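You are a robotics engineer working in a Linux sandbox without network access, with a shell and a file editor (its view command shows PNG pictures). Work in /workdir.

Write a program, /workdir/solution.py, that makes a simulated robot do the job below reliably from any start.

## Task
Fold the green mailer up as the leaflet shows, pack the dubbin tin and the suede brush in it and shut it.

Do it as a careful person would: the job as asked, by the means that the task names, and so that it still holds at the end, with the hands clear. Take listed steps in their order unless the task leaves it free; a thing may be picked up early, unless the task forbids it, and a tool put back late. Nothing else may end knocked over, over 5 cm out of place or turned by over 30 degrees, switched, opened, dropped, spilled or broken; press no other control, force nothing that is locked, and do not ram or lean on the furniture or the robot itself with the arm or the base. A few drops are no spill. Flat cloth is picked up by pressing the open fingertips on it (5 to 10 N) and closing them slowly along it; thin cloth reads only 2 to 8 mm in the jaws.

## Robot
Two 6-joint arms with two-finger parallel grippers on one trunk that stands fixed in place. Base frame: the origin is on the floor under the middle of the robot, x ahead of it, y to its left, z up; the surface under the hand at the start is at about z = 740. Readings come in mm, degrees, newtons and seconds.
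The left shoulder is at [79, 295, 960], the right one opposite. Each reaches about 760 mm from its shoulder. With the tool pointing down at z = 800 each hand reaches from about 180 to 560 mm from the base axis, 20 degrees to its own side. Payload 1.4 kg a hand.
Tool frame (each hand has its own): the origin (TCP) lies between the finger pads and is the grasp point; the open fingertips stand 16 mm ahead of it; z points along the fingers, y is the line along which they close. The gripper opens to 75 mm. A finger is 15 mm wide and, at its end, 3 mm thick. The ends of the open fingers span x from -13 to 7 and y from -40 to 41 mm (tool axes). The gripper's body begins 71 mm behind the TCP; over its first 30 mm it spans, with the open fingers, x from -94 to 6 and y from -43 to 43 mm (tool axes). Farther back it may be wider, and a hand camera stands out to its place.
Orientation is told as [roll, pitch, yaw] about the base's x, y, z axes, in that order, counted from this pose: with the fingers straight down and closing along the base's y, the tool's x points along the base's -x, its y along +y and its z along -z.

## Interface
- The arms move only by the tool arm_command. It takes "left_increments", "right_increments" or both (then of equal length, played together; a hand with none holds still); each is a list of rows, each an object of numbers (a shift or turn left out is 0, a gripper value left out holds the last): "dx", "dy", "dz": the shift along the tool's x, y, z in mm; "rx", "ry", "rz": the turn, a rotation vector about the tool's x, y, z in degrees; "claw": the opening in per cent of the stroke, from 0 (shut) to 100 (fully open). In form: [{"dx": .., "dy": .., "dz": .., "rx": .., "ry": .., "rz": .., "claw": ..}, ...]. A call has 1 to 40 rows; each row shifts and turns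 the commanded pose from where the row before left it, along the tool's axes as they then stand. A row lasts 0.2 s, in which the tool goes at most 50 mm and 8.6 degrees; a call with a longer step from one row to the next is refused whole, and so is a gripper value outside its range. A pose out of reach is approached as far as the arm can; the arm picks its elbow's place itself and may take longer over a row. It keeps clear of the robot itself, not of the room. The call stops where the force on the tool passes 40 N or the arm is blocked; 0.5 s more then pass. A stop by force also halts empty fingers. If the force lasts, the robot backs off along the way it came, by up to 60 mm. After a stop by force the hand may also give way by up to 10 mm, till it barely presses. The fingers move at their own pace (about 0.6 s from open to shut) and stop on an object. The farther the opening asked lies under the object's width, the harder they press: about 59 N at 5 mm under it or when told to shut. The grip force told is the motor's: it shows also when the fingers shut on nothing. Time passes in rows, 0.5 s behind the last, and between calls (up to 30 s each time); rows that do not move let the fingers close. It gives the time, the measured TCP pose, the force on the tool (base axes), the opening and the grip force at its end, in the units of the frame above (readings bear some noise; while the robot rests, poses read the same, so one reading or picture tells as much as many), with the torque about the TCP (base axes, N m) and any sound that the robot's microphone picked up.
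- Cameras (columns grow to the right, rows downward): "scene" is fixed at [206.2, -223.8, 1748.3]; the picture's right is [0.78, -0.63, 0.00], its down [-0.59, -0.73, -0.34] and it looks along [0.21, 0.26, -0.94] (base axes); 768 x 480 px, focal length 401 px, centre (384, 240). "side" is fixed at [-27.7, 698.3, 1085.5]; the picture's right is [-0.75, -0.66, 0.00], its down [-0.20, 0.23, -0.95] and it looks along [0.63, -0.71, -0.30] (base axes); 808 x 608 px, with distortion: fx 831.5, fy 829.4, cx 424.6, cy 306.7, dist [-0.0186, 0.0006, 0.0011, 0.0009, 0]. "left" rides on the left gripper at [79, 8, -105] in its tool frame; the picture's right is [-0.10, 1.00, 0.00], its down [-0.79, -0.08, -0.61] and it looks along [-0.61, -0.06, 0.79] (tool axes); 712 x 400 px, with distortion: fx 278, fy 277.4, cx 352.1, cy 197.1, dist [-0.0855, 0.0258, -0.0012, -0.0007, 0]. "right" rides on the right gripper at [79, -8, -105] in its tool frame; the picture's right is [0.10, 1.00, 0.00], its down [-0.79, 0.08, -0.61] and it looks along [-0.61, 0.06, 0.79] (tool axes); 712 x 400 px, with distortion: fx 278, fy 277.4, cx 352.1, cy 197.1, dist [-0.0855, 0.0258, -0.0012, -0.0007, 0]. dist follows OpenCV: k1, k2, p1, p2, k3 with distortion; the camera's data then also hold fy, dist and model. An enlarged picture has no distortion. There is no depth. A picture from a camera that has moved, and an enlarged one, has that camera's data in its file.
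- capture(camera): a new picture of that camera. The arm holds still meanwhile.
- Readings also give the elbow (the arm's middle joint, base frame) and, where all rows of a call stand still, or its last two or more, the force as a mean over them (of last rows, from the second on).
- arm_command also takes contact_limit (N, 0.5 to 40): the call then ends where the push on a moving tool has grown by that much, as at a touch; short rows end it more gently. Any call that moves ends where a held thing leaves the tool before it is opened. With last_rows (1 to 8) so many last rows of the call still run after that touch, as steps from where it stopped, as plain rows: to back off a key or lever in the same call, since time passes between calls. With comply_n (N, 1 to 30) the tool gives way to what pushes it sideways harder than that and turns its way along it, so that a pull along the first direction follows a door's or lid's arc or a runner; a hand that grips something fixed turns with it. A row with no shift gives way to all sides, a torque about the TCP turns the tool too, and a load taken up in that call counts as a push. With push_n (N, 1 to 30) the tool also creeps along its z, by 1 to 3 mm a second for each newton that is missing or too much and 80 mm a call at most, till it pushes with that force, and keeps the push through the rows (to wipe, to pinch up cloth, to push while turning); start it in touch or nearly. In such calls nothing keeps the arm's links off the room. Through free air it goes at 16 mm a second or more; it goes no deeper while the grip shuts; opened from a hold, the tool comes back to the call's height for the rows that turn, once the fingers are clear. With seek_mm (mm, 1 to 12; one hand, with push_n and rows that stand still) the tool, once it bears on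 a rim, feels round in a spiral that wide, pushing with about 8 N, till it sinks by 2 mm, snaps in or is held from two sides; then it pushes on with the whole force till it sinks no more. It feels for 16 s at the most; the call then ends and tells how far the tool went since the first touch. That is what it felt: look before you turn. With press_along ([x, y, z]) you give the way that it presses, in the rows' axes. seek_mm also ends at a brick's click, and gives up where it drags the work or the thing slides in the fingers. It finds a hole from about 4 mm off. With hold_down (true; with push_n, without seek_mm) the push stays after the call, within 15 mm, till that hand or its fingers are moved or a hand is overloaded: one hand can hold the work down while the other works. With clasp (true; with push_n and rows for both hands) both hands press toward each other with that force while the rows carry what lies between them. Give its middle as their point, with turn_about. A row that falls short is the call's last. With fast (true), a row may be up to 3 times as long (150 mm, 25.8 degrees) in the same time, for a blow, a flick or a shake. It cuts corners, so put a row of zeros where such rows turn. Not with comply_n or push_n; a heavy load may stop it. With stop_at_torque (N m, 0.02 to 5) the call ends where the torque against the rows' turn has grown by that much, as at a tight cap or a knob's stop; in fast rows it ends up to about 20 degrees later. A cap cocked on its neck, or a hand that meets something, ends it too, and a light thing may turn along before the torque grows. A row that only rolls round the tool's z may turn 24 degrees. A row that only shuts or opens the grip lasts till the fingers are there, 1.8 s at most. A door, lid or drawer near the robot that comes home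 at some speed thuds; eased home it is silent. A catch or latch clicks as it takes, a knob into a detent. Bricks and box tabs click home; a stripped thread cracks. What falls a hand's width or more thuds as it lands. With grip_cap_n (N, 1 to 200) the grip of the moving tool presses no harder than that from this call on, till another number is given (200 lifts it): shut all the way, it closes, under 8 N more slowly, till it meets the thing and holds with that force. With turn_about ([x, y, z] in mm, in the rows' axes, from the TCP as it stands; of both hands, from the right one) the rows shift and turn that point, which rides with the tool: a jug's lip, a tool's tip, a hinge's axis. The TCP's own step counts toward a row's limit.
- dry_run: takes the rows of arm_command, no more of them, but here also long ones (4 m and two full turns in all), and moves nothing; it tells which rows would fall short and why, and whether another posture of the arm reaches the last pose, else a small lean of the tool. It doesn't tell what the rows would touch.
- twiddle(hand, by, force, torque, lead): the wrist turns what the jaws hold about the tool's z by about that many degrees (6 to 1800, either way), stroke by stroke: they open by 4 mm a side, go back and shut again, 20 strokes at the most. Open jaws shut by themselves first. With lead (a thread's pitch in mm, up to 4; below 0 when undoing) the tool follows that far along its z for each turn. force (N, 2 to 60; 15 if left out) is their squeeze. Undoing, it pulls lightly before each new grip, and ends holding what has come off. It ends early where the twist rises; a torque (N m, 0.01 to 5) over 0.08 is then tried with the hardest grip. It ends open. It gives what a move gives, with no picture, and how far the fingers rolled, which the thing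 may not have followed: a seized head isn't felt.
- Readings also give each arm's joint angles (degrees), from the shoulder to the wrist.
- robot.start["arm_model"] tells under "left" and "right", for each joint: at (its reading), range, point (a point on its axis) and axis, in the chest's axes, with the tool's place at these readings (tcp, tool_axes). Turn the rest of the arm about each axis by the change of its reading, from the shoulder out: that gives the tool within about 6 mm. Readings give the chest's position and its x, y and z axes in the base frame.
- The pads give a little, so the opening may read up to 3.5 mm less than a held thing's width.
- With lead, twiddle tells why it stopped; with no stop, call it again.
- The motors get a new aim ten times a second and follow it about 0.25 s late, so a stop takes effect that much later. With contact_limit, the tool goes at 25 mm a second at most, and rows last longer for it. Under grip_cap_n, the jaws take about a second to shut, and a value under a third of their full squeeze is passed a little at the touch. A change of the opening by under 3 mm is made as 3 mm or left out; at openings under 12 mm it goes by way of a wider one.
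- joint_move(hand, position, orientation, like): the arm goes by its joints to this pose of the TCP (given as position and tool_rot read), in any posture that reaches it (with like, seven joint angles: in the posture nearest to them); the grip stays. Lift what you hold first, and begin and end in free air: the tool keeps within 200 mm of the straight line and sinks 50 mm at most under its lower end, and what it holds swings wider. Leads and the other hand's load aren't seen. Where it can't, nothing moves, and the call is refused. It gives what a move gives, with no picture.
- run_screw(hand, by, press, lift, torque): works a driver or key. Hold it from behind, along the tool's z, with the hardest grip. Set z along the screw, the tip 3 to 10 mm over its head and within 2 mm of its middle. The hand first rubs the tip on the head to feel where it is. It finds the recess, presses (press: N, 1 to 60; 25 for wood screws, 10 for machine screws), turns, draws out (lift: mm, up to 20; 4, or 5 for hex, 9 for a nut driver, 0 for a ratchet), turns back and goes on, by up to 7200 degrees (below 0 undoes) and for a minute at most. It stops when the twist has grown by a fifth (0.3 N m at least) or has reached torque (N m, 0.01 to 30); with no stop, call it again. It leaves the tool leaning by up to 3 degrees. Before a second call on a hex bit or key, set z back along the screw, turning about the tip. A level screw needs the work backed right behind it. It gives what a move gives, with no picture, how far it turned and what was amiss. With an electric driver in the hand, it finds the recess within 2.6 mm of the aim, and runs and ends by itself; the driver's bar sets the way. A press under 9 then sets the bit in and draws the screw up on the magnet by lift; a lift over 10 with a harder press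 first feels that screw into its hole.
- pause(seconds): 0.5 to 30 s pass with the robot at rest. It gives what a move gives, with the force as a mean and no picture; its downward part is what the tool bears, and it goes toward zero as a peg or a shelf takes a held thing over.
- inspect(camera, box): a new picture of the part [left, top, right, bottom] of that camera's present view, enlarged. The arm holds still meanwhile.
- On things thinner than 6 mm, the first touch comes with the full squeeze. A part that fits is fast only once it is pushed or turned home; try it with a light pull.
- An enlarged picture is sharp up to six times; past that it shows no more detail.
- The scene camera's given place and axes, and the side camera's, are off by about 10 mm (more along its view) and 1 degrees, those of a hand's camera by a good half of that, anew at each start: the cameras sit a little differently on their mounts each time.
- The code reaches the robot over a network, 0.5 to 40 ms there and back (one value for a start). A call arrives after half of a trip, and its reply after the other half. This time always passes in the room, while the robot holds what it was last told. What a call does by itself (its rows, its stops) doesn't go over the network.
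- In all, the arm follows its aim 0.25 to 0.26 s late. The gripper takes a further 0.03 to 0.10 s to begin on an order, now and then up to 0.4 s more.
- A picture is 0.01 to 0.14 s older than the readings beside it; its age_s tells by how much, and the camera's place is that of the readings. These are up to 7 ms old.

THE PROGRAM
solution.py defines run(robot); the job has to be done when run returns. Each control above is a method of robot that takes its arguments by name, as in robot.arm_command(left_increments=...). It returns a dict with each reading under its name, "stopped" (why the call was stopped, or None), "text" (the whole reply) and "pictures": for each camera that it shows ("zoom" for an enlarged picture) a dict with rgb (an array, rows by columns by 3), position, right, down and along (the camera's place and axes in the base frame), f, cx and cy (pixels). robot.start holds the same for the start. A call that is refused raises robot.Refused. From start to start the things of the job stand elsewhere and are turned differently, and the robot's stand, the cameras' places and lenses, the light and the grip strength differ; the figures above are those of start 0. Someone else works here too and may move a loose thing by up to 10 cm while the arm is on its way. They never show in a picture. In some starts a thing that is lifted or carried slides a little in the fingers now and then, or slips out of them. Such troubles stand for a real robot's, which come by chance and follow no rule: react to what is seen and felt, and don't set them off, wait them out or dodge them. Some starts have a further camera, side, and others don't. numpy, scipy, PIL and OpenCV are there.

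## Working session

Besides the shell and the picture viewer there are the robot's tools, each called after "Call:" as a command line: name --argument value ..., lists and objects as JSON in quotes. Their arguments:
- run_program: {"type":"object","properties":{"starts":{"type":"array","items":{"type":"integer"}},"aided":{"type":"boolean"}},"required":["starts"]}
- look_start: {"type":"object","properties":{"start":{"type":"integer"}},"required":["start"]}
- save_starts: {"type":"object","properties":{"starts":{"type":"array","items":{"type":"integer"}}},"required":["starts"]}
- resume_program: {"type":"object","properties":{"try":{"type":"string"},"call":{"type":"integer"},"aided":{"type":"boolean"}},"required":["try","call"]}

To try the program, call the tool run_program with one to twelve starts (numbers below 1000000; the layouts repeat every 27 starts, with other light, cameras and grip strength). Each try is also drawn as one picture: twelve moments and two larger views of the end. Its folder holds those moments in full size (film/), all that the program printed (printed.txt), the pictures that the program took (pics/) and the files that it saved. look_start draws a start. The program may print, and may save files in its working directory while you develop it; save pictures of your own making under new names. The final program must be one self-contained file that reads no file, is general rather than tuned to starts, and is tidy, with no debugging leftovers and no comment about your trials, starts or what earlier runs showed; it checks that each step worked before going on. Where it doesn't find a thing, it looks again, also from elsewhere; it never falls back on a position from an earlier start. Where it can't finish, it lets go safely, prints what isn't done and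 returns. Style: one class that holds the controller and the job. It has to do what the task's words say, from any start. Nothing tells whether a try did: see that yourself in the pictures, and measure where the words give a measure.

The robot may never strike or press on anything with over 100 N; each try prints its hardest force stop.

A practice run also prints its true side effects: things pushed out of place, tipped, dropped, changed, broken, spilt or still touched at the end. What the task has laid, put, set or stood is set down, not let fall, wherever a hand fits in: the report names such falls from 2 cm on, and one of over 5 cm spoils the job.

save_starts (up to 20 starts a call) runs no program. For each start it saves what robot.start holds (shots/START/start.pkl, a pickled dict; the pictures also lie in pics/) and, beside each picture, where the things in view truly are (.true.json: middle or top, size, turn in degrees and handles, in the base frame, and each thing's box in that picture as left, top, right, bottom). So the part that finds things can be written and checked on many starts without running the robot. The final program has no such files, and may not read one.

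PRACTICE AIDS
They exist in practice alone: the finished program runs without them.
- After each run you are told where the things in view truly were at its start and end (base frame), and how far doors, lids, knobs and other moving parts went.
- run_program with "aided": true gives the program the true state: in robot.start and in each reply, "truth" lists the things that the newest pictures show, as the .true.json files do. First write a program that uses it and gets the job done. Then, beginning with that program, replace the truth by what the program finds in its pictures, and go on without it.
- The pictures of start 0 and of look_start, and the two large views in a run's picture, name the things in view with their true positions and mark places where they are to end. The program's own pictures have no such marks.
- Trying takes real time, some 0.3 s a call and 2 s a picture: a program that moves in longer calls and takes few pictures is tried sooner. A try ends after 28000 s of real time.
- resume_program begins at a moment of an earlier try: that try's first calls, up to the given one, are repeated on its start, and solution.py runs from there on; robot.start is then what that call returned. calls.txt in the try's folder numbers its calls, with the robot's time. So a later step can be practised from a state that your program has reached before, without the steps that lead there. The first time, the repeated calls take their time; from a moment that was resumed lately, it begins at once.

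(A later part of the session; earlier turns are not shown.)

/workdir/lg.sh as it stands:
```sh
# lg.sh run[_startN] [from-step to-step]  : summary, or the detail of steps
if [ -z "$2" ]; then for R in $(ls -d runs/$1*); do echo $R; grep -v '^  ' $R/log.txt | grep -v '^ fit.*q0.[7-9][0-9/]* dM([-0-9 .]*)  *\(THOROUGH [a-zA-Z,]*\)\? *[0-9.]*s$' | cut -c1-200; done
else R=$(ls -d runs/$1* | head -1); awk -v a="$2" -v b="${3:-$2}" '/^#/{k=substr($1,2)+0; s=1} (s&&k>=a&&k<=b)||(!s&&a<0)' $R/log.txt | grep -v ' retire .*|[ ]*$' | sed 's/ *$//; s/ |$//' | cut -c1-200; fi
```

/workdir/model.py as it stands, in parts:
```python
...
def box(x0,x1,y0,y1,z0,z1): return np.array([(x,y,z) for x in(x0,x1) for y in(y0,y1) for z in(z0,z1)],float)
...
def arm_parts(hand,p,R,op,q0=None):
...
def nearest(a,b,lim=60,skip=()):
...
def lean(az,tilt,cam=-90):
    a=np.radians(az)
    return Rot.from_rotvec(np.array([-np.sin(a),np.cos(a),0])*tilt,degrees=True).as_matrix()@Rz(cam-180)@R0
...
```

```bash
cd /workdir && for s in 3 6 17; do echo == $s; grep -v '^ ' runs/080_start$s/log.txt | cut -c1-170; done; sh lg.sh 080_start3 1 4
```

```text
== 3
BEARINGS edge 296.0 end 376.0 hub [420. -18.] desk [445. -18.] berth [420   0   0] mount [10.7 -1.5 -5.4] [-8.8  1.  -1.6] err [-2.7 -3.2  5.6 -1.5  4.7  2.5  0.9 -1.4  0
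#0 t23.4 [M=409,-19,-72] -> set the tin aside
#1 t48.0 [M=409,-19,-72] -> set the brush aside
#2 t74.6 [M=409,-19,-72] -> turn the blank through its last 90 degrees
#3 t102.0 [M=390,-46,-60] -> turn the blank through its last 90 degrees
#4 t123.2 [M=390,-46,-60] -> turn the blank through its last 90 degrees
#5 t144.9 [M=393,-46,-59] -> turn the blank through its last 60 degrees
#6 t166.6 [M=393,-46,-59] -> turn the blank through its last 60 degrees
#7 t188.4 [M=393,-46,-59] -> turn the blank through its last 60 degrees
#8 t210.0 [M=393,-46,-59] -> turn the blank through its last 60 degrees
#9 t232.1 [M=395,-45,-58] -> turn the blank through its last 60 degrees
#10 t257.9 [M=395,-45,-58] -> turn the blank through its last 60 degrees
!! Not done: could not turn the blank through its last 60 degrees (5 tries were not enough); the steps after that are left undone.
END t258 calls 182 wall 193
== 6
BEARINGS edge 196.0 end 380.0 hub [420. -16.] desk [445. -16.] berth [420   0   0] mount [-5.9  2.8  8.5] [ 2.4  4.3 -1.1] err [ 0.8 -0.5 -1.6 -0.4  1.4  2.7  0.2 -1.  -2
#0 t23.5 [M=378,-49,-82] -> set the tin aside
#1 t48.2 [M=378,-49,-82] -> set the brush aside
!! set the brush aside: the right hand fell short
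#2 t75.4 [M=378,-49,-82] -> turn the blank through its last 90 degrees
#3 t99.9 [M=315,-124,-41] -> set the brush aside
!! set the brush aside: the right hand fell short
#4 t110.6 [M=315,-124,-41] -> set the brush aside
!! set the brush aside: the right hand fell short
#5 t123.8 [M=315,-124,-41] -> slide the blank to where it can be turned
#6 t145.0 [M=376,-63,-47] -> turn the blank through its last 60 degrees
#7 t167.2 [M=383,-63,-44] -> turn the blank through its last 60 degrees
#8 t189.8 [M=383,-63,-44] -> turn the blank through its last 60 degrees
#9 t212.7 [M=384,-62,-43] -> turn the blank through its last 60 degrees
#10 t238.3 [M=387,-61,-42] -> turn the blank through its last 60 degrees
#11 t261.2 [M=388,-60,-41] -> turn the blank through its last 60 degrees
!! Not done: could not turn the blank through its last 60 degrees (5 tries were not enough); the steps after that are left undone.
END t261 calls 180 wall 197
== 17
BEARINGS edge 348.0 end 440.0 hub [448.  26.] desk [445.  26.] berth [448.   0.   0.] mount [-0.3 -0.6  3.4] [-2.4 -1.3 -2.8] err [ 1.8  5.2 -0.3  4.3 -6.4  7.4 -0.6  0. 
#0 t23.1 [M=461,112,-84] -> set the brush aside
#1 t45.5 [M=461,112,-84] -> slide the blank to where it can be turned
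#2 t67.2 [M=422,30,-82] -> turn the blank through its last 90 degrees
#3 t91.6 [M=451,30,-72] -> turn the blank through its last 90 degrees
#4 t114.9 [M=451,30,-71] -> turn the blank through its last 90 degrees
#5 t138.7 [M=451,30,-71] -> turn the blank through its last 90 degrees
#6 t162.4 [M=451,30,-71] -> turn the blank through its last 90 degrees
#7 t185.9 [M=451,30,-71] -> turn the blank through its last 90 degrees
!! Not done: could not turn the blank through its last 90 degrees (5 tries were not enough); the steps after that are left undone.
END t186 calls 120 wall 139
#1 t48.0 [M=409,-19,-72] -> set the brush aside
  [52] r take.fly (2 -27 77) e(-2 2 -2) F(1 -1 1) o75
  [53] r take.fly (3 -27 77) e(-3 2 -2) F(0 0 1) o75
  find brush right c1.48 [ 501. -289.   40.] true [511.0, -292.0, 752.0] 37.0 0
  [56] r take.fly (0 2 45) e(0 2 -3) F(-1 -1 1) o75
  [58] r take (-1 4 13) e(1 0 -3) F(0 -1 2) o75
  [62] r take.grip (0 4 12) e(0 0 -2) F(1 0 1) o33
  [63] r take (1 6 40) e(-1 -2 2) F(-1 0 -3) o33
  [65] r  (0 5 43) e(0 -1 -1) F(-1 -3 0) o33
  [66] r  (-1 2 25) e(1 2 -1) F(1 1 0) o33
  [68] r set_down (-1 5 12) e(0 0 0) F(0 -1 1) o33 |  stopped in row 7 (right hand): the force
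  [70] r jaws (0 4 12) e(-1 0 0) F(0 2 -1) o75
  [71] r  (0 -5 81) e(0 -5 0) F(0 -1 -1) o75
 fit7 scene q0.98/289 dM(-0 -4 -0.7)    0.2s
  find brush scene c1.55 [ 528. -326.    0.] true [531.0, -325.0, 752.0] -1.0 0
#2 t74.6 [M=409,-19,-72] -> turn the blank through its last 90 degrees
  [79] l fly (418 158 71) e(6 0 -1) F(1 0 0) o11
  [80] l fly (418 158 70) e(6 -1 0) F(1 0 -1) o0
  [81] l fly (427 156 71) e(-3 1 -1) F(-2 1 1) o0
  fit8 left q0.84/100 dM(1 -3 -0.6) [ 1.2 -1.1  0.6 -2.7 -6.1  0.7]   0.2s
  [84] l touch.fly (428 157 12) e(-4 0 0) F(0 0 1) o0
  [86] l touch.fly (428 157 12) e(-4 0 0) F(0 0 2) o0
  [87] l touch.fly (424 158 10) e(0 0 2) F(2 0 0) o0
  [89] l touch (424 156 1) e(0 0 0) F(1 0 5) o0 |  stopped in row 7 (left hand): the force
  [90] l  (424 157 0) e(0 0 1) F(-3 2 8) o0
  [95] l  (350 113 -2) e(-34 -11 3) F(6 4 11) o0 | M=391,-46,-60
  [97] l lift (354 115 65) e(-3 -2 15) F(0 0 -2) o0 | M=390,-46,-60
 fit9 scene q0.98/283 dM(1 -4 -0.4)    0.2s
#3 t102.0 [M=390,-46,-60] -> turn the blank through its last 90 degrees
  [105] r fly (412 -229 73) e(3 -1 -3) F(-1 0 0) o19
  fit10 right q0.86/152 dM(2 -4 -0.0) [-1.  -3.4  5.9 -6.1  1.1 -2.9]   0.1s
  [108] r touch.fly (413 -229 15) e(2 -1 -3) F(1 0 1) o0
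  [110] r touch (413 -229 1) e(0 0 0) F(1 1 5) o0 |  stopped in row 7 (right hand): the force
  [111] r  (413 -229 1) e(0 0 0) F(-4 0 7) o0
  [117] r  (589 -148 1) e(5 15 0) F(-2 -2 9) o0
  [118] r lift (592 -151 81) e(-3 3 3) F(0 0 -3) o0
 fit11 scene q0.17/331 dM(66 19 37.6)    0.4s
 fit12 scene q0.98/313 dM(2 -5 -0.3)    0.2s
  find tin scene c1.62 [593. 229.   0.] true [590.0, 236.0, 750.0] -26.0 0
  find brush scene c1.56 [ 530. -328.    0.] true [531.0, -325.0, 752.0] -1.0 0
#4 t123.2 [M=390,-46,-60] -> turn the blank through its last 90 degrees
  [127] r fly (415 -229 71) e(1 -2 -1) F(1 0 1) o0
  fit13 right q0.79/157 dM(3 -5 -0.1) [-0.8 -3.3  5.9 -6.2  0.2 -5. ]   0.2s
  [130] r touch.fly (416 -229 14) e(0 -2 -2) F(0 0 1) o0
  [132] r touch (414 -230 3) e(0 0 0) F(1 0 6) o0 |  stopped in row 6 (right hand): the force
  [133] r  (414 -230 3) e(0 0 0) F(-3 0 6) o0
  [139] r  (598 -145 2) e(-2 10 1) F(-7 -3 11) o0 | M=393,-46,-59
  [140] r lift (604 -146 76) e(-6 2 8) F(0 0 -1) o0
 fit14 scene q0.16/332 dM(65 18 36.7)    0.4s
 fit15 scene q0.98/305 dM(1 -4 -0.3)    0.3s
  find tin scene c1.62 [592. 229.   0.] true [590.0, 236.0, 750.0] -26.0 0
  find brush scene c1.56 [ 530. -327.    0.] true [531.0, -325.0, 752.0] -1.0 0
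```

```bash
cd /workdir && grep -n -A14 'def turn_blank' src_074/f_place.py; grep -n -A3 'def bench_hand' src_074/a_head.py; for s in 6 17 0 11 14; do echo == $s; grep -A12 '^#.*turn the blank' runs/080_start$s/log.txt | grep -E '^#|touch \(|^  \[[0-9]*\] [lr]  \(' | cut -c1-130; done
```

```text
176:    def turn_blank(self, side, path, pose):
177-        """Turn the flat blank by pushing its edge with a fingertip that slides on the bench."""
178-        self.use_frame((0, 0, 0))
179-        rotations = [lean(180, tilt, 180) for tilt in self.bench_tilt(path)]
180-        self.fly(side, [path[0] + UP * 170, path[0] + UP * 70], rotations[0], 0)
181-        self.glance(side)
182-        self.use_frame((0, 0, 0))
183-        path = path + UP * self.touch(side, *path[0, :2])
184-        self.move(side, path[1:], rotations[1:], step=12, rest=2, push_n=3, press_along=self.downward(side))
185-        self.state[POSE] = pose
186-        self.doubt(POSE, (20, 20, 10))
187-        self.lift(side, UP * 70)
188-
189-    def drag_blank(self, goal):
190-        """Slide the mailer to this place, with a fingertip pressed on its base."""
== 6
#2 t75.4 [M=378,-49,-82] -> turn the blank through its last 90 degrees
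  [84] l touch (419 129 0) e(0 0 0) F(-1 -1 3) o0 |  stopped in row 8 (left hand): the force  
  [85] l  (418 128 -1) e(1 0 1) F(0 0 8) o0 |   
  [93] l  (236 24 1) e(-20 -23 -2) F(4 7 9) o0 | M=316,-120,-43  
#3 t99.9 [M=315,-124,-41] -> set the brush aside
#6 t145.0 [M=376,-63,-47] -> turn the blank through its last 60 degrees
  [153] r touch (437 -231 1) e(0 0 0) F(-2 0 4) o0 |  stopped in row 6 (right hand): the force 
  [154] r  (437 -230 1) e(0 0 1) F(-2 0 7) o0 |   
  [160] r  (611 -62 4) e(-4 1 -3) F(-3 -1 1) o0 | M=383,-63,-44  
#7 t167.2 [M=383,-63,-44] -> turn the blank through its last 60 degrees
  [176] r touch (452 -228 2) e(0 0 0) F(-2 1 1) o0 |  stopped in row 7 (right hand): the force 
  [177] r  (452 -228 1) e(0 0 1) F(-1 1 8) o0 |   
  [183] r  (617 -59 4) e(-7 1 -2) F(-6 -3 3) o0 |   
#8 t189.8 [M=383,-63,-44] -> turn the blank through its last 60 degrees
  [199] r touch (452 -228 2) e(0 0 0) F(-2 0 1) o0 |  stopped in row 7 (right hand): the force 
  [200] r  (453 -226 0) e(-1 -2 1) F(-4 0 13) o0 |   
  [206] r  (617 -58 3) e(-7 -1 -2) F(-6 -2 5) o0 | M=384,-62,-43  
#9 t212.7 [M=384,-62,-43] -> turn the blank through its last 60 degrees
  [224] r touch (461 -228 2) e(0 0 0) F(-2 -1 1) o0 |  stopped in row 6 (right hand): the force 
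  [225] r  (461 -228 1) e(1 0 2) F(-6 -1 12) o0 |   
  [231] r  (619 -57 4) e(-7 2 -2) F(-5 -3 3) o0 | M=387,-61,-42  
#10 t238.3 [M=387,-61,-42] -> turn the blank through its last 60 degrees
  [247] r touch (463 -223 2) e(0 0 0) F(-2 0 0) o0 |  stopped in row 6 (right hand): the force 
  [249] r  (463 -222 1) e(0 0 0) F(-2 0 6) o0 |   
  [254] r  (617 -58 4) e(-6 0 -2) F(-5 -4 2) o0 | M=388,-60,-41  
#11 t261.2 [M=388,-60,-41] -> turn the blank through its last 60 degrees
== 17
#2 t67.2 [M=422,30,-82] -> turn the blank through its last 90 degrees
  [76] r touch (378 -140 0) e(0 0 0) F(-1 0 2) o0 |  stopped in row 7 (right hand): the force 
  [77] r  (378 -141 -1) e(0 0 1) F(-1 1 9) o0 |   
  [84] r  (627 -89 20) e(5 3 -20) F(-3 -2 1) o0 | M=451,30,-72  
#3 t91.6 [M=451,30,-72] -> turn the blank through its last 90 degrees
  [100] r touch (440 -144 2) e(0 0 0) F(-4 0 3) o0 |  stopped in row 6 (right hand): the force 
  [102] r  (439 -144 1) e(0 0 1) F(-3 -1 10) o0 |   
  [108] r  (663 -68 15) e(-4 1 -13) F(-5 -2 1) o0 | M=451,30,-71  
#4 t114.9 [M=451,30,-71] -> turn the blank through its last 90 degrees
  [124] r touch (441 -145 3) e(0 0 0) F(-2 -1 4) o0 |  stopped in row 6 (right hand): the force 
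  [125] r  (440 -145 2) e(0 0 1) F(-3 -1 8) o0 |   
  [131] r  (665 -68 15) e(-6 2 -12) F(-6 -3 4) o0 |   
#5 t138.7 [M=451,30,-71] -> turn the blank through its last 90 degrees
  [148] r touch (440 -145 3) e(0 0 0) F(-2 0 2) o0 |  stopped in row 6 (right hand): the force 
  [149] r  (440 -145 2) e(1 0 1) F(-2 0 10) o0 |   
  [155] r  (664 -66 16) e(-5 1 -13) F(-5 -2 1) o0 |   
#6 t162.4 [M=451,30,-71] -> turn the blank through its last 90 degrees
  [172] r touch (441 -145 3) e(0 0 0) F(-3 -1 2) o0 |  stopped in row 6 (right hand): the force 
  [173] r  (440 -145 2) e(1 0 1) F(-3 -1 12) o0 |   
  [179] r  (663 -68 18) e(-4 2 -15) F(-5 -2 1) o0 |   
#7 t185.9 [M=451,30,-71] -> turn the blank through its last 90 degrees
== 0
#1 t50.3 [M=410,142,-117] -> turn the blank through its last 90 degrees
  [62] l touch (649 126 2) e(0 0 0) F(-3 1 4) o0 |  stopped in row 6 (left hand): the force  
  [63] l  (649 127 1) e(0 -1 1) F(-3 0 7) o0 |   
  [70] l  (529 -78 3) e(-27 1 -1) F(2 3 7) o0 | M=366,123,-156  
#2 t77.2 [M=366,123,-156] -> turn the blank through its last 30 degrees
  [85] l touch (492 253 1) e(0 0 0) F(-3 -1 2) o0 |  stopped in row 6 (left hand): the force  
  [87] l  (492 254 1) e(0 -1 0) F(-4 0 10) o0 |   
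  [90] l  (576 141 4) e(-11 -5 -3) F(-4 2 6) o0 | M=383,115,-163  
#3 t97.0 [M=383,115,-163] -> turn the blank through its last 30 degrees
  [105] l touch (524 229 2) e(0 0 0) F(-1 -2 6) o0 |  stopped in row 6 (left hand): the force  
  [106] l  (524 230 2) e(0 -1 0) F(-3 1 6) o0 |   
  [110] l  (582 146 4) e(-11 -5 -2) F(-3 3 5) o0 | M=398,110,-168  
== 11
#1 t50.9 [M=534,54,115] -> turn the blank through its last 90 degrees
  [59] l touch (521 226 4) e(0 0 0) F(-3 0 3) o0 |  stopped in row 6 (left hand): the force  
  [60] l  (521 226 3) e(0 0 0) F(-5 0 8) o0 |   
  [68] l  (344 142 -5) e(-28 -17 9) F(5 6 11) o0 | M=471,18,150  
#2 t75.5 [M=471,18,150] -> turn the blank through its last 60 degrees
  [85] r touch (577 -133 0) e(0 0 0) F(-3 -1 0) o0 |  stopped in row 8 (right hand): the force 
  [86] r  (577 -134 -3) e(0 1 3) F(-5 0 13) o0 |   
  [90] r  (631 2 3) e(-10 6 -3) F(1 0 7) o0 | M=476,61,163  
#3 t97.7 [M=476,61,163] -> turn the blank through its last 30 degrees
  [106] r touch (321 -131 1) e(0 0 0) F(-2 0 3) o0 |  stopped in row 7 (right hand): the force 
  [108] r  (320 -131 0) e(0 0 0) F(-1 2 7) o0 |   
  [112] r  (413 -167 3) e(-1 -1 -2) F(-2 -1 1) o0 | M=500,49,168  
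#4 t118.5 [M=500,49,168] -> slide the blank between the hands
== 14
#3 t96.4 [M=471,-32,151] -> turn the blank through its last 30 degrees
  [105] r touch (580 -175 3) e(0 0 0) F(-2 -1 1) o0 |  stopped in row 7 (right hand): the force 
  [106] r  (580 -176 1) e(0 1 2) F(-6 -2 12) o0 |   
  [111] r  (637 -38 4) e(-16 4 -2) F(-3 -4 6) o0 | M=481,-3,160  
#4 t117.9 [M=481,-3,161] -> turn the blank through its last 30 degrees
  [127] r touch (613 -125 3) e(0 0 0) F(-4 -1 0) o0 |  stopped in row 7 (right hand): the force 
  [128] r  (613 -126 0) e(0 0 3) F(-8 -2 11) o0 |   
  [132] r  (644 -23 4) e(-10 7 -1) F(-3 -4 6) o0 | M=482,19,169  
```

```bash
cd /workdir && sh lg.sh 080_start6 1 1; sh lg.sh 080_start6 3 3;  grep -v '^ ' runs/080_start18/log.txt | cut -c1-170
```

```text
#1 t48.2 [M=378,-49,-82] -> set the brush aside
  [53] r take.fly (-1 -30 75) e(1 5 0) F(0 0 1) o75
  [54] r take.fly (-1 -30 75) e(1 5 0) F(0 1 1) o75
  [56] r take.fly (1 -24 73) e(-1 -1 2) F(-1 -1 -1) o75
  find brush right c1.52 [ 304. -274.   97.] true [308.0, -274.0, 752.0] 98.0 0
  [58] r take.fly (1 7 44) e(-1 -3 -2) F(0 -1 1) o75
  [60] r take (1 7 13) e(-1 -3 -3) F(0 0 1) o75
  [64] r take.grip (0 7 12) e(0 -3 -2) F(1 1 1) o34
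  [65] r take (-1 7 40) e(1 -3 2) F(0 0 -1) o34
  [67] r  (1 10 43) e(0 0 0) F(0 1 -1) o33 |    SHORT row 7 (row 7: the arm would meet the robot's body; short by 2.0 mm and 6.0 degrees)
  [68] r  (1 11 43) e(0 0 0) F(0 1 -1) o33 |    SHORT row 1 (row 1: the arm would meet the robot's body; short by 7.0 mm and 0.0 degrees)
  [71] r set_down (2 12 12) e(0 0 0) F(0 1 -2) o33 |  stopped in row 13 (right hand): the forc
  [72] r jaws (2 13 13) e(0 -1 -1) F(0 0 0) o75
  [73] r  (5 15 28) e(0 0 0) F(0 0 -2) o75 |    SHORT row 1 (row 1: the arm would meet the robot's body; short by 9.0 mm and 0.0 degrees)
!! set the brush aside: the right hand fell short
  [73] r retire (303 -289 28) e(0 0 0) F(0 0 -1) o75 |    SHORT row 1 (row 1: the arm would meet the robot's body; short by 31.0 mm and 0.0 degrees)
  [74] r retire (304 -291 30) e(0 0 0) F(1 1 -2) o75 |    SHORT row 1 (row 1: the arm would meet the robot's body; short by 25.0 mm and 6.0 degrees)
 fit7 scene q0.98/269 dM(-2 1 0.1)    0.2s
  find brush scene c1.48 [ 294. -286.  137.] true [295.0, -287.0, 752.0] 139.0 0
#3 t99.9 [M=315,-124,-41] -> set the brush aside
  [104] r take.fly (-2 -27 75) e(2 2 0) F(0 0 1) o75
  find brush right c1.50 [ 291. -283.  137.] true [295.0, -287.0, 752.0] 139.0 0
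  [106] r take.fly (1 -12 61) e(0 0 0) F(0 -1 2) o75 |    SHORT row 2 (row 2: the arm would meet the robot's body; short by 21.0 mm and 0.0 degrees)
!! set the brush aside: the right hand fell short
 fit10 scene q0.99/231 dM(-1 2 0.1)    0.1s
  find brush scene c1.44 [ 295. -286.  137.] true [295.0, -287.0, 752.0] 139.0 0
BEARINGS edge 200.0 end 376.0 hub [353. -22.] desk [445. -22.] berth [353.   0. 180.] mount [-2.4 -3.1  6. ] [-1.2 -3.9  5.5] err [ 0.6 -0.1  0.6 -0.3 -0.6  2.3 -1.1 -2.6
#0 t24.1 [M=408,117,176] -> set the tin aside
#1 t48.9 [M=408,117,176] -> set the brush aside
#2 t73.6 [M=408,117,176] -> slide the blank between the hands
#3 t96.5 [M=381,21,169] -> slide the blank between the hands
#4 t119.5 [M=367,4,171] -> lift the tuck flap
#5 t168.3 [lid=19 M=367,4,171] -> break the walls' creases
!! break the walls' creases: the right hand fell short
#6 t192.3 [lid=19 M=367,6,170] -> break the walls' creases
!! break the walls' creases: the right hand fell short
#7 t215.5 [lid=19 M=367,7,170] -> break the walls' creases
!! break the walls' creases: the right hand fell short
#8 t238.9 [lid=19 M=367,8,170] -> break the walls' creases
!! break the walls' creases: the right hand fell short
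#9 t267.9 [lid=19 M=368,9,170] -> break the walls' creases
!! break the walls' creases: the right hand fell short
#10 t295.3 [lid=19 M=368,12,170] -> break the walls' creases
!! Not done: could not break the walls' creases (5 tries were not enough); the steps after that are left undone.
END t295 calls 204 wall 241
```

```bash
cd /workdir && sh lg.sh 080_start18 4 5; cat dry.py; cat t8.py
```

```text
#4 t119.5 [M=367,4,171] -> lift the tuck flap
  [123] l fly (-2 -77 72) e(2 5 -2) F(0 -1 1) o0
  [125] l fly (-2 -77 72) e(2 5 -2) F(1 0 1) o0
  [126] l fly (-1 -72 70) e(1 0 0) F(0 -1 1) o0
  fit12 left q0.80/121 dM(-2 2 0.3) [-2.4 -2.1  4.1 -2.7  1.9  2.5]   0.2s
  [130] r fly (4 259 60) e(-4 -3 0) F(0 -1 2) o75 H1
  [132] r fly (4 259 60) e(-4 -3 0) F(0 0 1) o75 H1
  [133] r fly (-1 256 59) e(1 0 1) F(2 1 1) o75 H1
  fit13 right q0.83/103 dM(-3 3 0.1) [-0.6 -0.3  0.6  0.2  3.6  2.3]   0.2s
  [135] r touch.fly (-3 254 13) e(3 3 -1) F(0 1 1) o75 H1
  [137] r touch.fly (-3 254 13) e(3 3 -1) F(0 1 1) o75 H1
  [138] r touch.fly (0 257 11) e(0 0 1) F(-2 0 0) o75 H1
  [140] r touch (0 258 -3) e(0 0 0) F(0 -1 6) o75 H0 |  stopped in row 8 (right hand): the force
  [142] l pin.touch.fly (1 -73 17) e(-1 1 -2) F(1 0 2) o0 H1
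  [144] l pin.touch (1 -72 3) e(0 0 0) F(3 0 1) o0 H0 |  stopped in row 8 (left hand): the force
  [146] l pin.bear_down (4 -74 -1) e(-5 -10 -11) F(-2 -3 27) o0 H1
  [148] r  (2 243 -3) e(-2 -25 -1) F(1 9 5) o75 H26
  [151] r  (1 188 118) e(-1 -19 1) F(-1 4 2) o75 H26 | B=6 lid=44 tk=5
  wait 5 | B=5 lid=46
  [158] r  (2 302 79) e(-2 -2 1) F(-2 0 0) o75 H26 | B=-1 lid=19 tk=1
  [160] l lift (2 -73 76) e(1 -1 6) F(-1 0 -1) o0 H2
 fit14 scene q0.98/304 dM(-2 3 0.1)    1.0s
#5 t168.3 [lid=19 M=367,4,171] -> break the walls' creases
  [173] l fly (0 -74 70) e(0 2 0) F(1 0 1) o0
  fit15 left q0.78/115 dM(-2 3 0.2) [-1.8 -1.9  4.3 -1.7  3.1  3.9]   0.2s
  [175] l pin.touch.fly (0 -74 15) e(0 2 0) F(1 0 1) o0
  [178] l pin.touch (0 -73 2) e(0 0 0) F(3 -1 0) o0 |  stopped in row 8 (left hand): the force
  [180] l pin.bear_down (3 -75 -3) e(-5 -10 -11) F(-2 -2 27) o0
  [183] r fly (41 285 107) e(0 0 0) F(0 0 0) o51 H25 |    SHORT row 13 (row 13: the arm would meet the robot's body; short by 32.0 mm and 0.0 degrees)
!! break the walls' creases: the right hand fell short
  [189] l retire (382 99 202) e(-2 8 17) F(0 -2 0) o0 | M=367,6,170
 fit16 scene q0.97/303 dM(-2 3 0.8)    0.2s
"""offline: run steps of the real program on an ideal robot; report clearances.  import dry; dry.go(pose, angles, 'step', args)"""
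import os,pickle,sys,importlib,numpy as np,glob
import model as M
from scipy.spatial.transform import Rotation as Rot
src=''.join(open(f).read() for f in sorted(glob.glob('/workdir/src/?_*.py'))); S=type(sys)('S'); exec(compile(src,'S','exec'),S.__dict__)
NM={'front':'F','back':'B','lid':'lid','tuck':'tuck'}
for w in('left','right'): NM.update({f'{w} front ear':w[0]+'fe',f'{w} back ear':w[0]+'be',f'{w} outer':w[0].upper()+'O',f'{w} top':w[0].upper()+'T',f'{w} inner':w[0].upper()+'I',f'{w} wing':w[0]+'w'})
class Rb: start=pickle.load(open('/workdir/shots/0/start.pkl','rb')); Refused=ValueError
class D(S.MailerPacker):
    def __init__(s,pose,A,lim=8,show=(),fing=False):
        s.op={1:0,-1:0}; s.command={k:(np.array([310,-400*k,971.]),S.DOWN) for k in(1,-1)}; c=dict(s.command); super().__init__(Rb); s.q={1:None,-1:None}
        s.state[:3]=pose; s.goal=''; s.lim=lim; s.n=0; s.show=show; s.fing=fing; s.ims=[]; s.arm={}; s.edge=250; s.lead=1
        for n,k in S.CREASES.items(): s.state[k]=A.get(NM[n],0)
    def reading(s,side): return s.command[side]
    def opening(s,side): return s.op[side]
    def glance(s,side): s.use_frame(s.state,s.mirror)
    def wait(s,t): pass
    def check_grip(s,*a): pass
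    def bear_down(s,*a,**k): pass
    def place_arm(s,side,p): s.command[side]=(p+S.UP*756,S.DOWN); s.busy.discard(side); s.arm.pop(side,None)
    def touch(s,side,x,y,level=0): s.fly(side,[(x,y,level+30),(x,y,level)]); return level
    def rows(s,side,*a,**k): s.c0=s.command[side]; return super().rows(side,*a,**k)
    def send(s,side,rows,**o):
        s.busy.add(side); s.n+=1; h=S.HANDS[side]
        for r in rows:
            if 'claw' in r: s.op[side]=r['claw']*.75
        p,R=s.c0 if rows and 'dy' in rows[0] else s.command[side]; worst={}
        mp=M.mailer_parts({NM[n]:s.state[k] for n,k in S.CREASES.items()},np.array([*s.state[:2],740.]),S.spin(s.state[2]))
        for n,t in s.things.items(): mp[n]=s.in_room([(*c,z) for c in S.THINGS[n][0] for z in(0,S.THINGS[n][1][1])],t)
        def note(k,d):
            if k not in worst or d<worst[k][0]: worst[k]=(d,s.to_frame(side,p,R)[0].round().astype(int).tolist())
        for r in rows:
            if 'dy' not in r and r is not rows[0]: continue
            p=p+R@[r.get(k,0) for k in('dx','dy','dz')]; R=R@S.turn([r.get(k,0) for k in('rx','ry','rz')])
            a,s.q[side],e=M.arm_parts(h,p,R,s.op[side],s.q[side]); s.arm[side]=a
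            if e>3: note('UNREACH',-e)
            if abs(s.q[side][6])>112: note('j7',-abs(s.q[side][6]))
            for d,x,y in M.nearest({k:v for k,v in a.items() if k not in('upper',) and (s.fing or k[:2] not in('f+','f-'))},mp,s.lim): note(f'{x}/{y}',d)
            low=min((v[:,2].min()-740,k) for k,v in a.items() if k[:2] not in('f+','f-'))
            if low[0]<8: note('bench/'+low[1],low[0])
            for d,x,y in M.nearest(a,{'beam':M.box(-60,130,-480,480,850,900),'trunk':M.box(-120,110,-160,160,700,1250)},25,('upper',)): note(y+'/'+x,d)
            if -side in s.arm:
                for d,x,y in M.nearest(a,s.arm[-side],25)[:1]: note(f'LR({x},{y})',d)
        fr=sys._getframe(1); nm=[]
        while fr.f_code.co_name!='go': nm.append(fr.f_code.co_name); fr=fr.f_back
        if worst: print(f" {s.n} {h[0]} {'.'.join(n for n in nm[::-1][1:] if n not in('move','shift'))}",' '.join(f"{k}:{d:.0f}@{','.join(map(str,w))}" for k,(d,w) in worst.items()))
        if s.n in s.show:
            parts=[(v,(60,170,90)) for v in mp.values()]+[(v,(220,130,130) if k<0 else (130,150,230)) for k in s.arm for v in s.arm[k].values()]; c=np.array([*s.state[:2],810.])
            s.ims.append(np.hstack([M.render(parts,c+e,c,1300,(400,300),up) for e,up in(([-1300,0,350],(0,0,1)),([0,-1300,250],(0,0,1)),([0,0,1500],(1,0,0)))])); M.cv2.imwrite('/workdir/v/m.png',np.vstack(s.ims)[...,::-1])
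        return False
def go(pose,A,step,*args,things={},**k):
    d=D(pose,A,**k); d.things={n:np.array(t,float) for n,t in things.items()}; d.find_thing=lambda v,n,p,r:(1,p); d.capture=lambda *a:None; d.desk=np.array([430,0.]); d.hub=d.desk
    print(step,*args,pose); getattr(d,step)(*args)
    for side in sorted(d.busy,key=lambda side:-d.reading(side)[0][2]): d.retire(side)
    return d
from dry import go
import numpy as np
go((461,112,-84),{},'drag_blank',np.array([328,50]))
go((330,-50,0),{},'drag_blank',np.array([328,-60]))
go((300,70,-90),{},'drag_blank',np.array([405,-20]))
go((420,40,180),dict(lid=18),'break_creases',1)
go((340,0,0),dict(lid=18),'break_creases',-1)
go((447,-14,11),dict(F=20,B=10,lid=18),'break_creases',-1)
go((420,40,180),dict(F=20,B=31,lid=30,tuck=-5),'raise_front',1)
go((340,0,0),dict(F=20,B=31,lid=30,tuck=-5),'raise_front',-1)
go((340,0,0),dict(F=86,B=31,lid=30,tuck=-5),'raise_back',-1)
```

```bash
cd /workdir && cat > t10.py <<'E'
import dry,numpy as np,model as M
S=dry.S
for x,y,way,z in ((295,-287,137,43),(295,-287,137,12),(308,-274,98,12),(308,-274,98,75),(330,-287,137,43),(330,-287,137,75),(360,-287,180,75),(380,-287,180,75),(360,-150,180,75),(330,-400,150,75)):
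    R=S.lean(way,34,way); tip=np.array([x,y,740.+z]); p=tip-R@S.TIP
    a,q,e=M.arm_parts('right',p,R,75,None)
    print((x,y,way,z),'e%.0f'%e,np.round(q),'cam',(tip+R@(100,0,-150)).round(),[(round(d),u,v) for d,u,v in M.nearest(a,{'beam':M.box(-60,130,-480,480,850,900),'trunk':M.box(-120,110,-160,160,700,1250)},70,('upper',))][:3])
E
python3 t10.py; sed -n 1,200p model.py | grep -n 'def arm_parts' -A22 | cut -c1-220
```

```text
(295, -287, 137, 43) e0 [ 17.  -2.   0. 156.   7. 119.  55.] cam [ 173. -173.  851.] [(55, 'cam', 'beam'), (65, 'cam', 'trunk'), (68, 'stalk', 'beam')]
(295, -287, 137, 12) e0 [ 17.   8.   0. 158.  -5. 119.  55.] cam [ 173. -173.  820.] [(62, 'cam', 'beam'), (64, 'cam', 'trunk')]
(308, -274, 98, 12) e0 [ 21.  22.   0. 136.  31. 123. 105.] cam [ 285. -109.  820.] []
(308, -274, 98, 75) e0 [ 21.  10.   0. 131.  47. 123. 105.] cam [ 285. -109.  883.] []
(330, -287, 137, 43) e0 [ 15.   5.   0. 149.   6. 118.  53.] cam [ 208. -173.  851.] []
(330, -287, 137, 75) e0 [ 15.  -2.   0. 146.  16. 118.  53.] cam [ 208. -173.  883.] []
(360, -287, 180, 75) e0 [  3.  -2.   0. 149.  -1.  92.   3.] cam [ 193. -287.  883.] []
(380, -287, 180, 75) e0 [  3.   2.   0. 145.  -1.  92.   2.] cam [ 213. -287.  883.] []
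(360, -150, 180, 75) e0 [ 33.   7.   0. 138.   5. 108.  28.] cam [ 193. -150.  883.] [(56, 'fore', 'trunk')]
(330, -400, 150, 75) e0 [-17.  -5.   0. 151.   0.  97.  10.] cam [ 186. -317.  883.] [(57, 'cam', 'beam')]
79:def arm_parts(hand,p,R,op,q0=None):
80-    q,e=ik(hand,p,R,q0); m=AM[hand]; _,_,Ts=fk(hand,q)
81-    c=[Ts[i][0]@m['point'][i]+Ts[i][1] for i in range(7)]; a=[Ts[i][0]@m['axis'][i] for i in range(7)]
82-    o={k:v@R.T+p for k,v in gripper_parts(op,hand).items()}
83-    up=unit(np.cross(c[4]-c[3],a[3]))
84-    o['upper']=cyl(c[1],c[3],38); o['fore']=cyl(c[3]+up*50*np.sign(up[2]),c[4],36); o['wp']=cyl(c[4]-a[4]*38,c[4]+a[4]*38,36)
85-    w=c[5]-a[5]*((c[5]-c[4])@a[5]); dr=unit(c[5]-w)
86-    o['wy']=cyl(w+dr*25,w+dr*85,32); o['wl']=cyl(c[4]+dr*20,w+dr*45,30)
87-    return o,q,e
88-def dist(A,B,it=40):
89-    "distance of two convex point sets (Gilbert); 0 if they overlap"
90-    v=A.mean(0)-B.mean(0)
91-    for _ in range(it):
92-        w=A[np.argmin(A@v)]-B[np.argmax(B@v)]; dv=v-w; n=dv@dv
93-        if n<1e-9 or v@dv<.05*np.linalg.norm(v): break
94-        v=v-dv*min(1,v@dv/n)
95-        if v@v<.01: return 0.
96-    u=unit(v); return max(0,(A@u).min()-(B@u).max(),np.linalg.norm(v)-1.5)
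97-def nearest(a,b,lim=60,skip=()):
98-    out=[]
99-    for k,A in a.items():
100-        ra=np.linalg.norm(A-A.mean(0),axis=1).max()
101-        for l,B in b.items():
```

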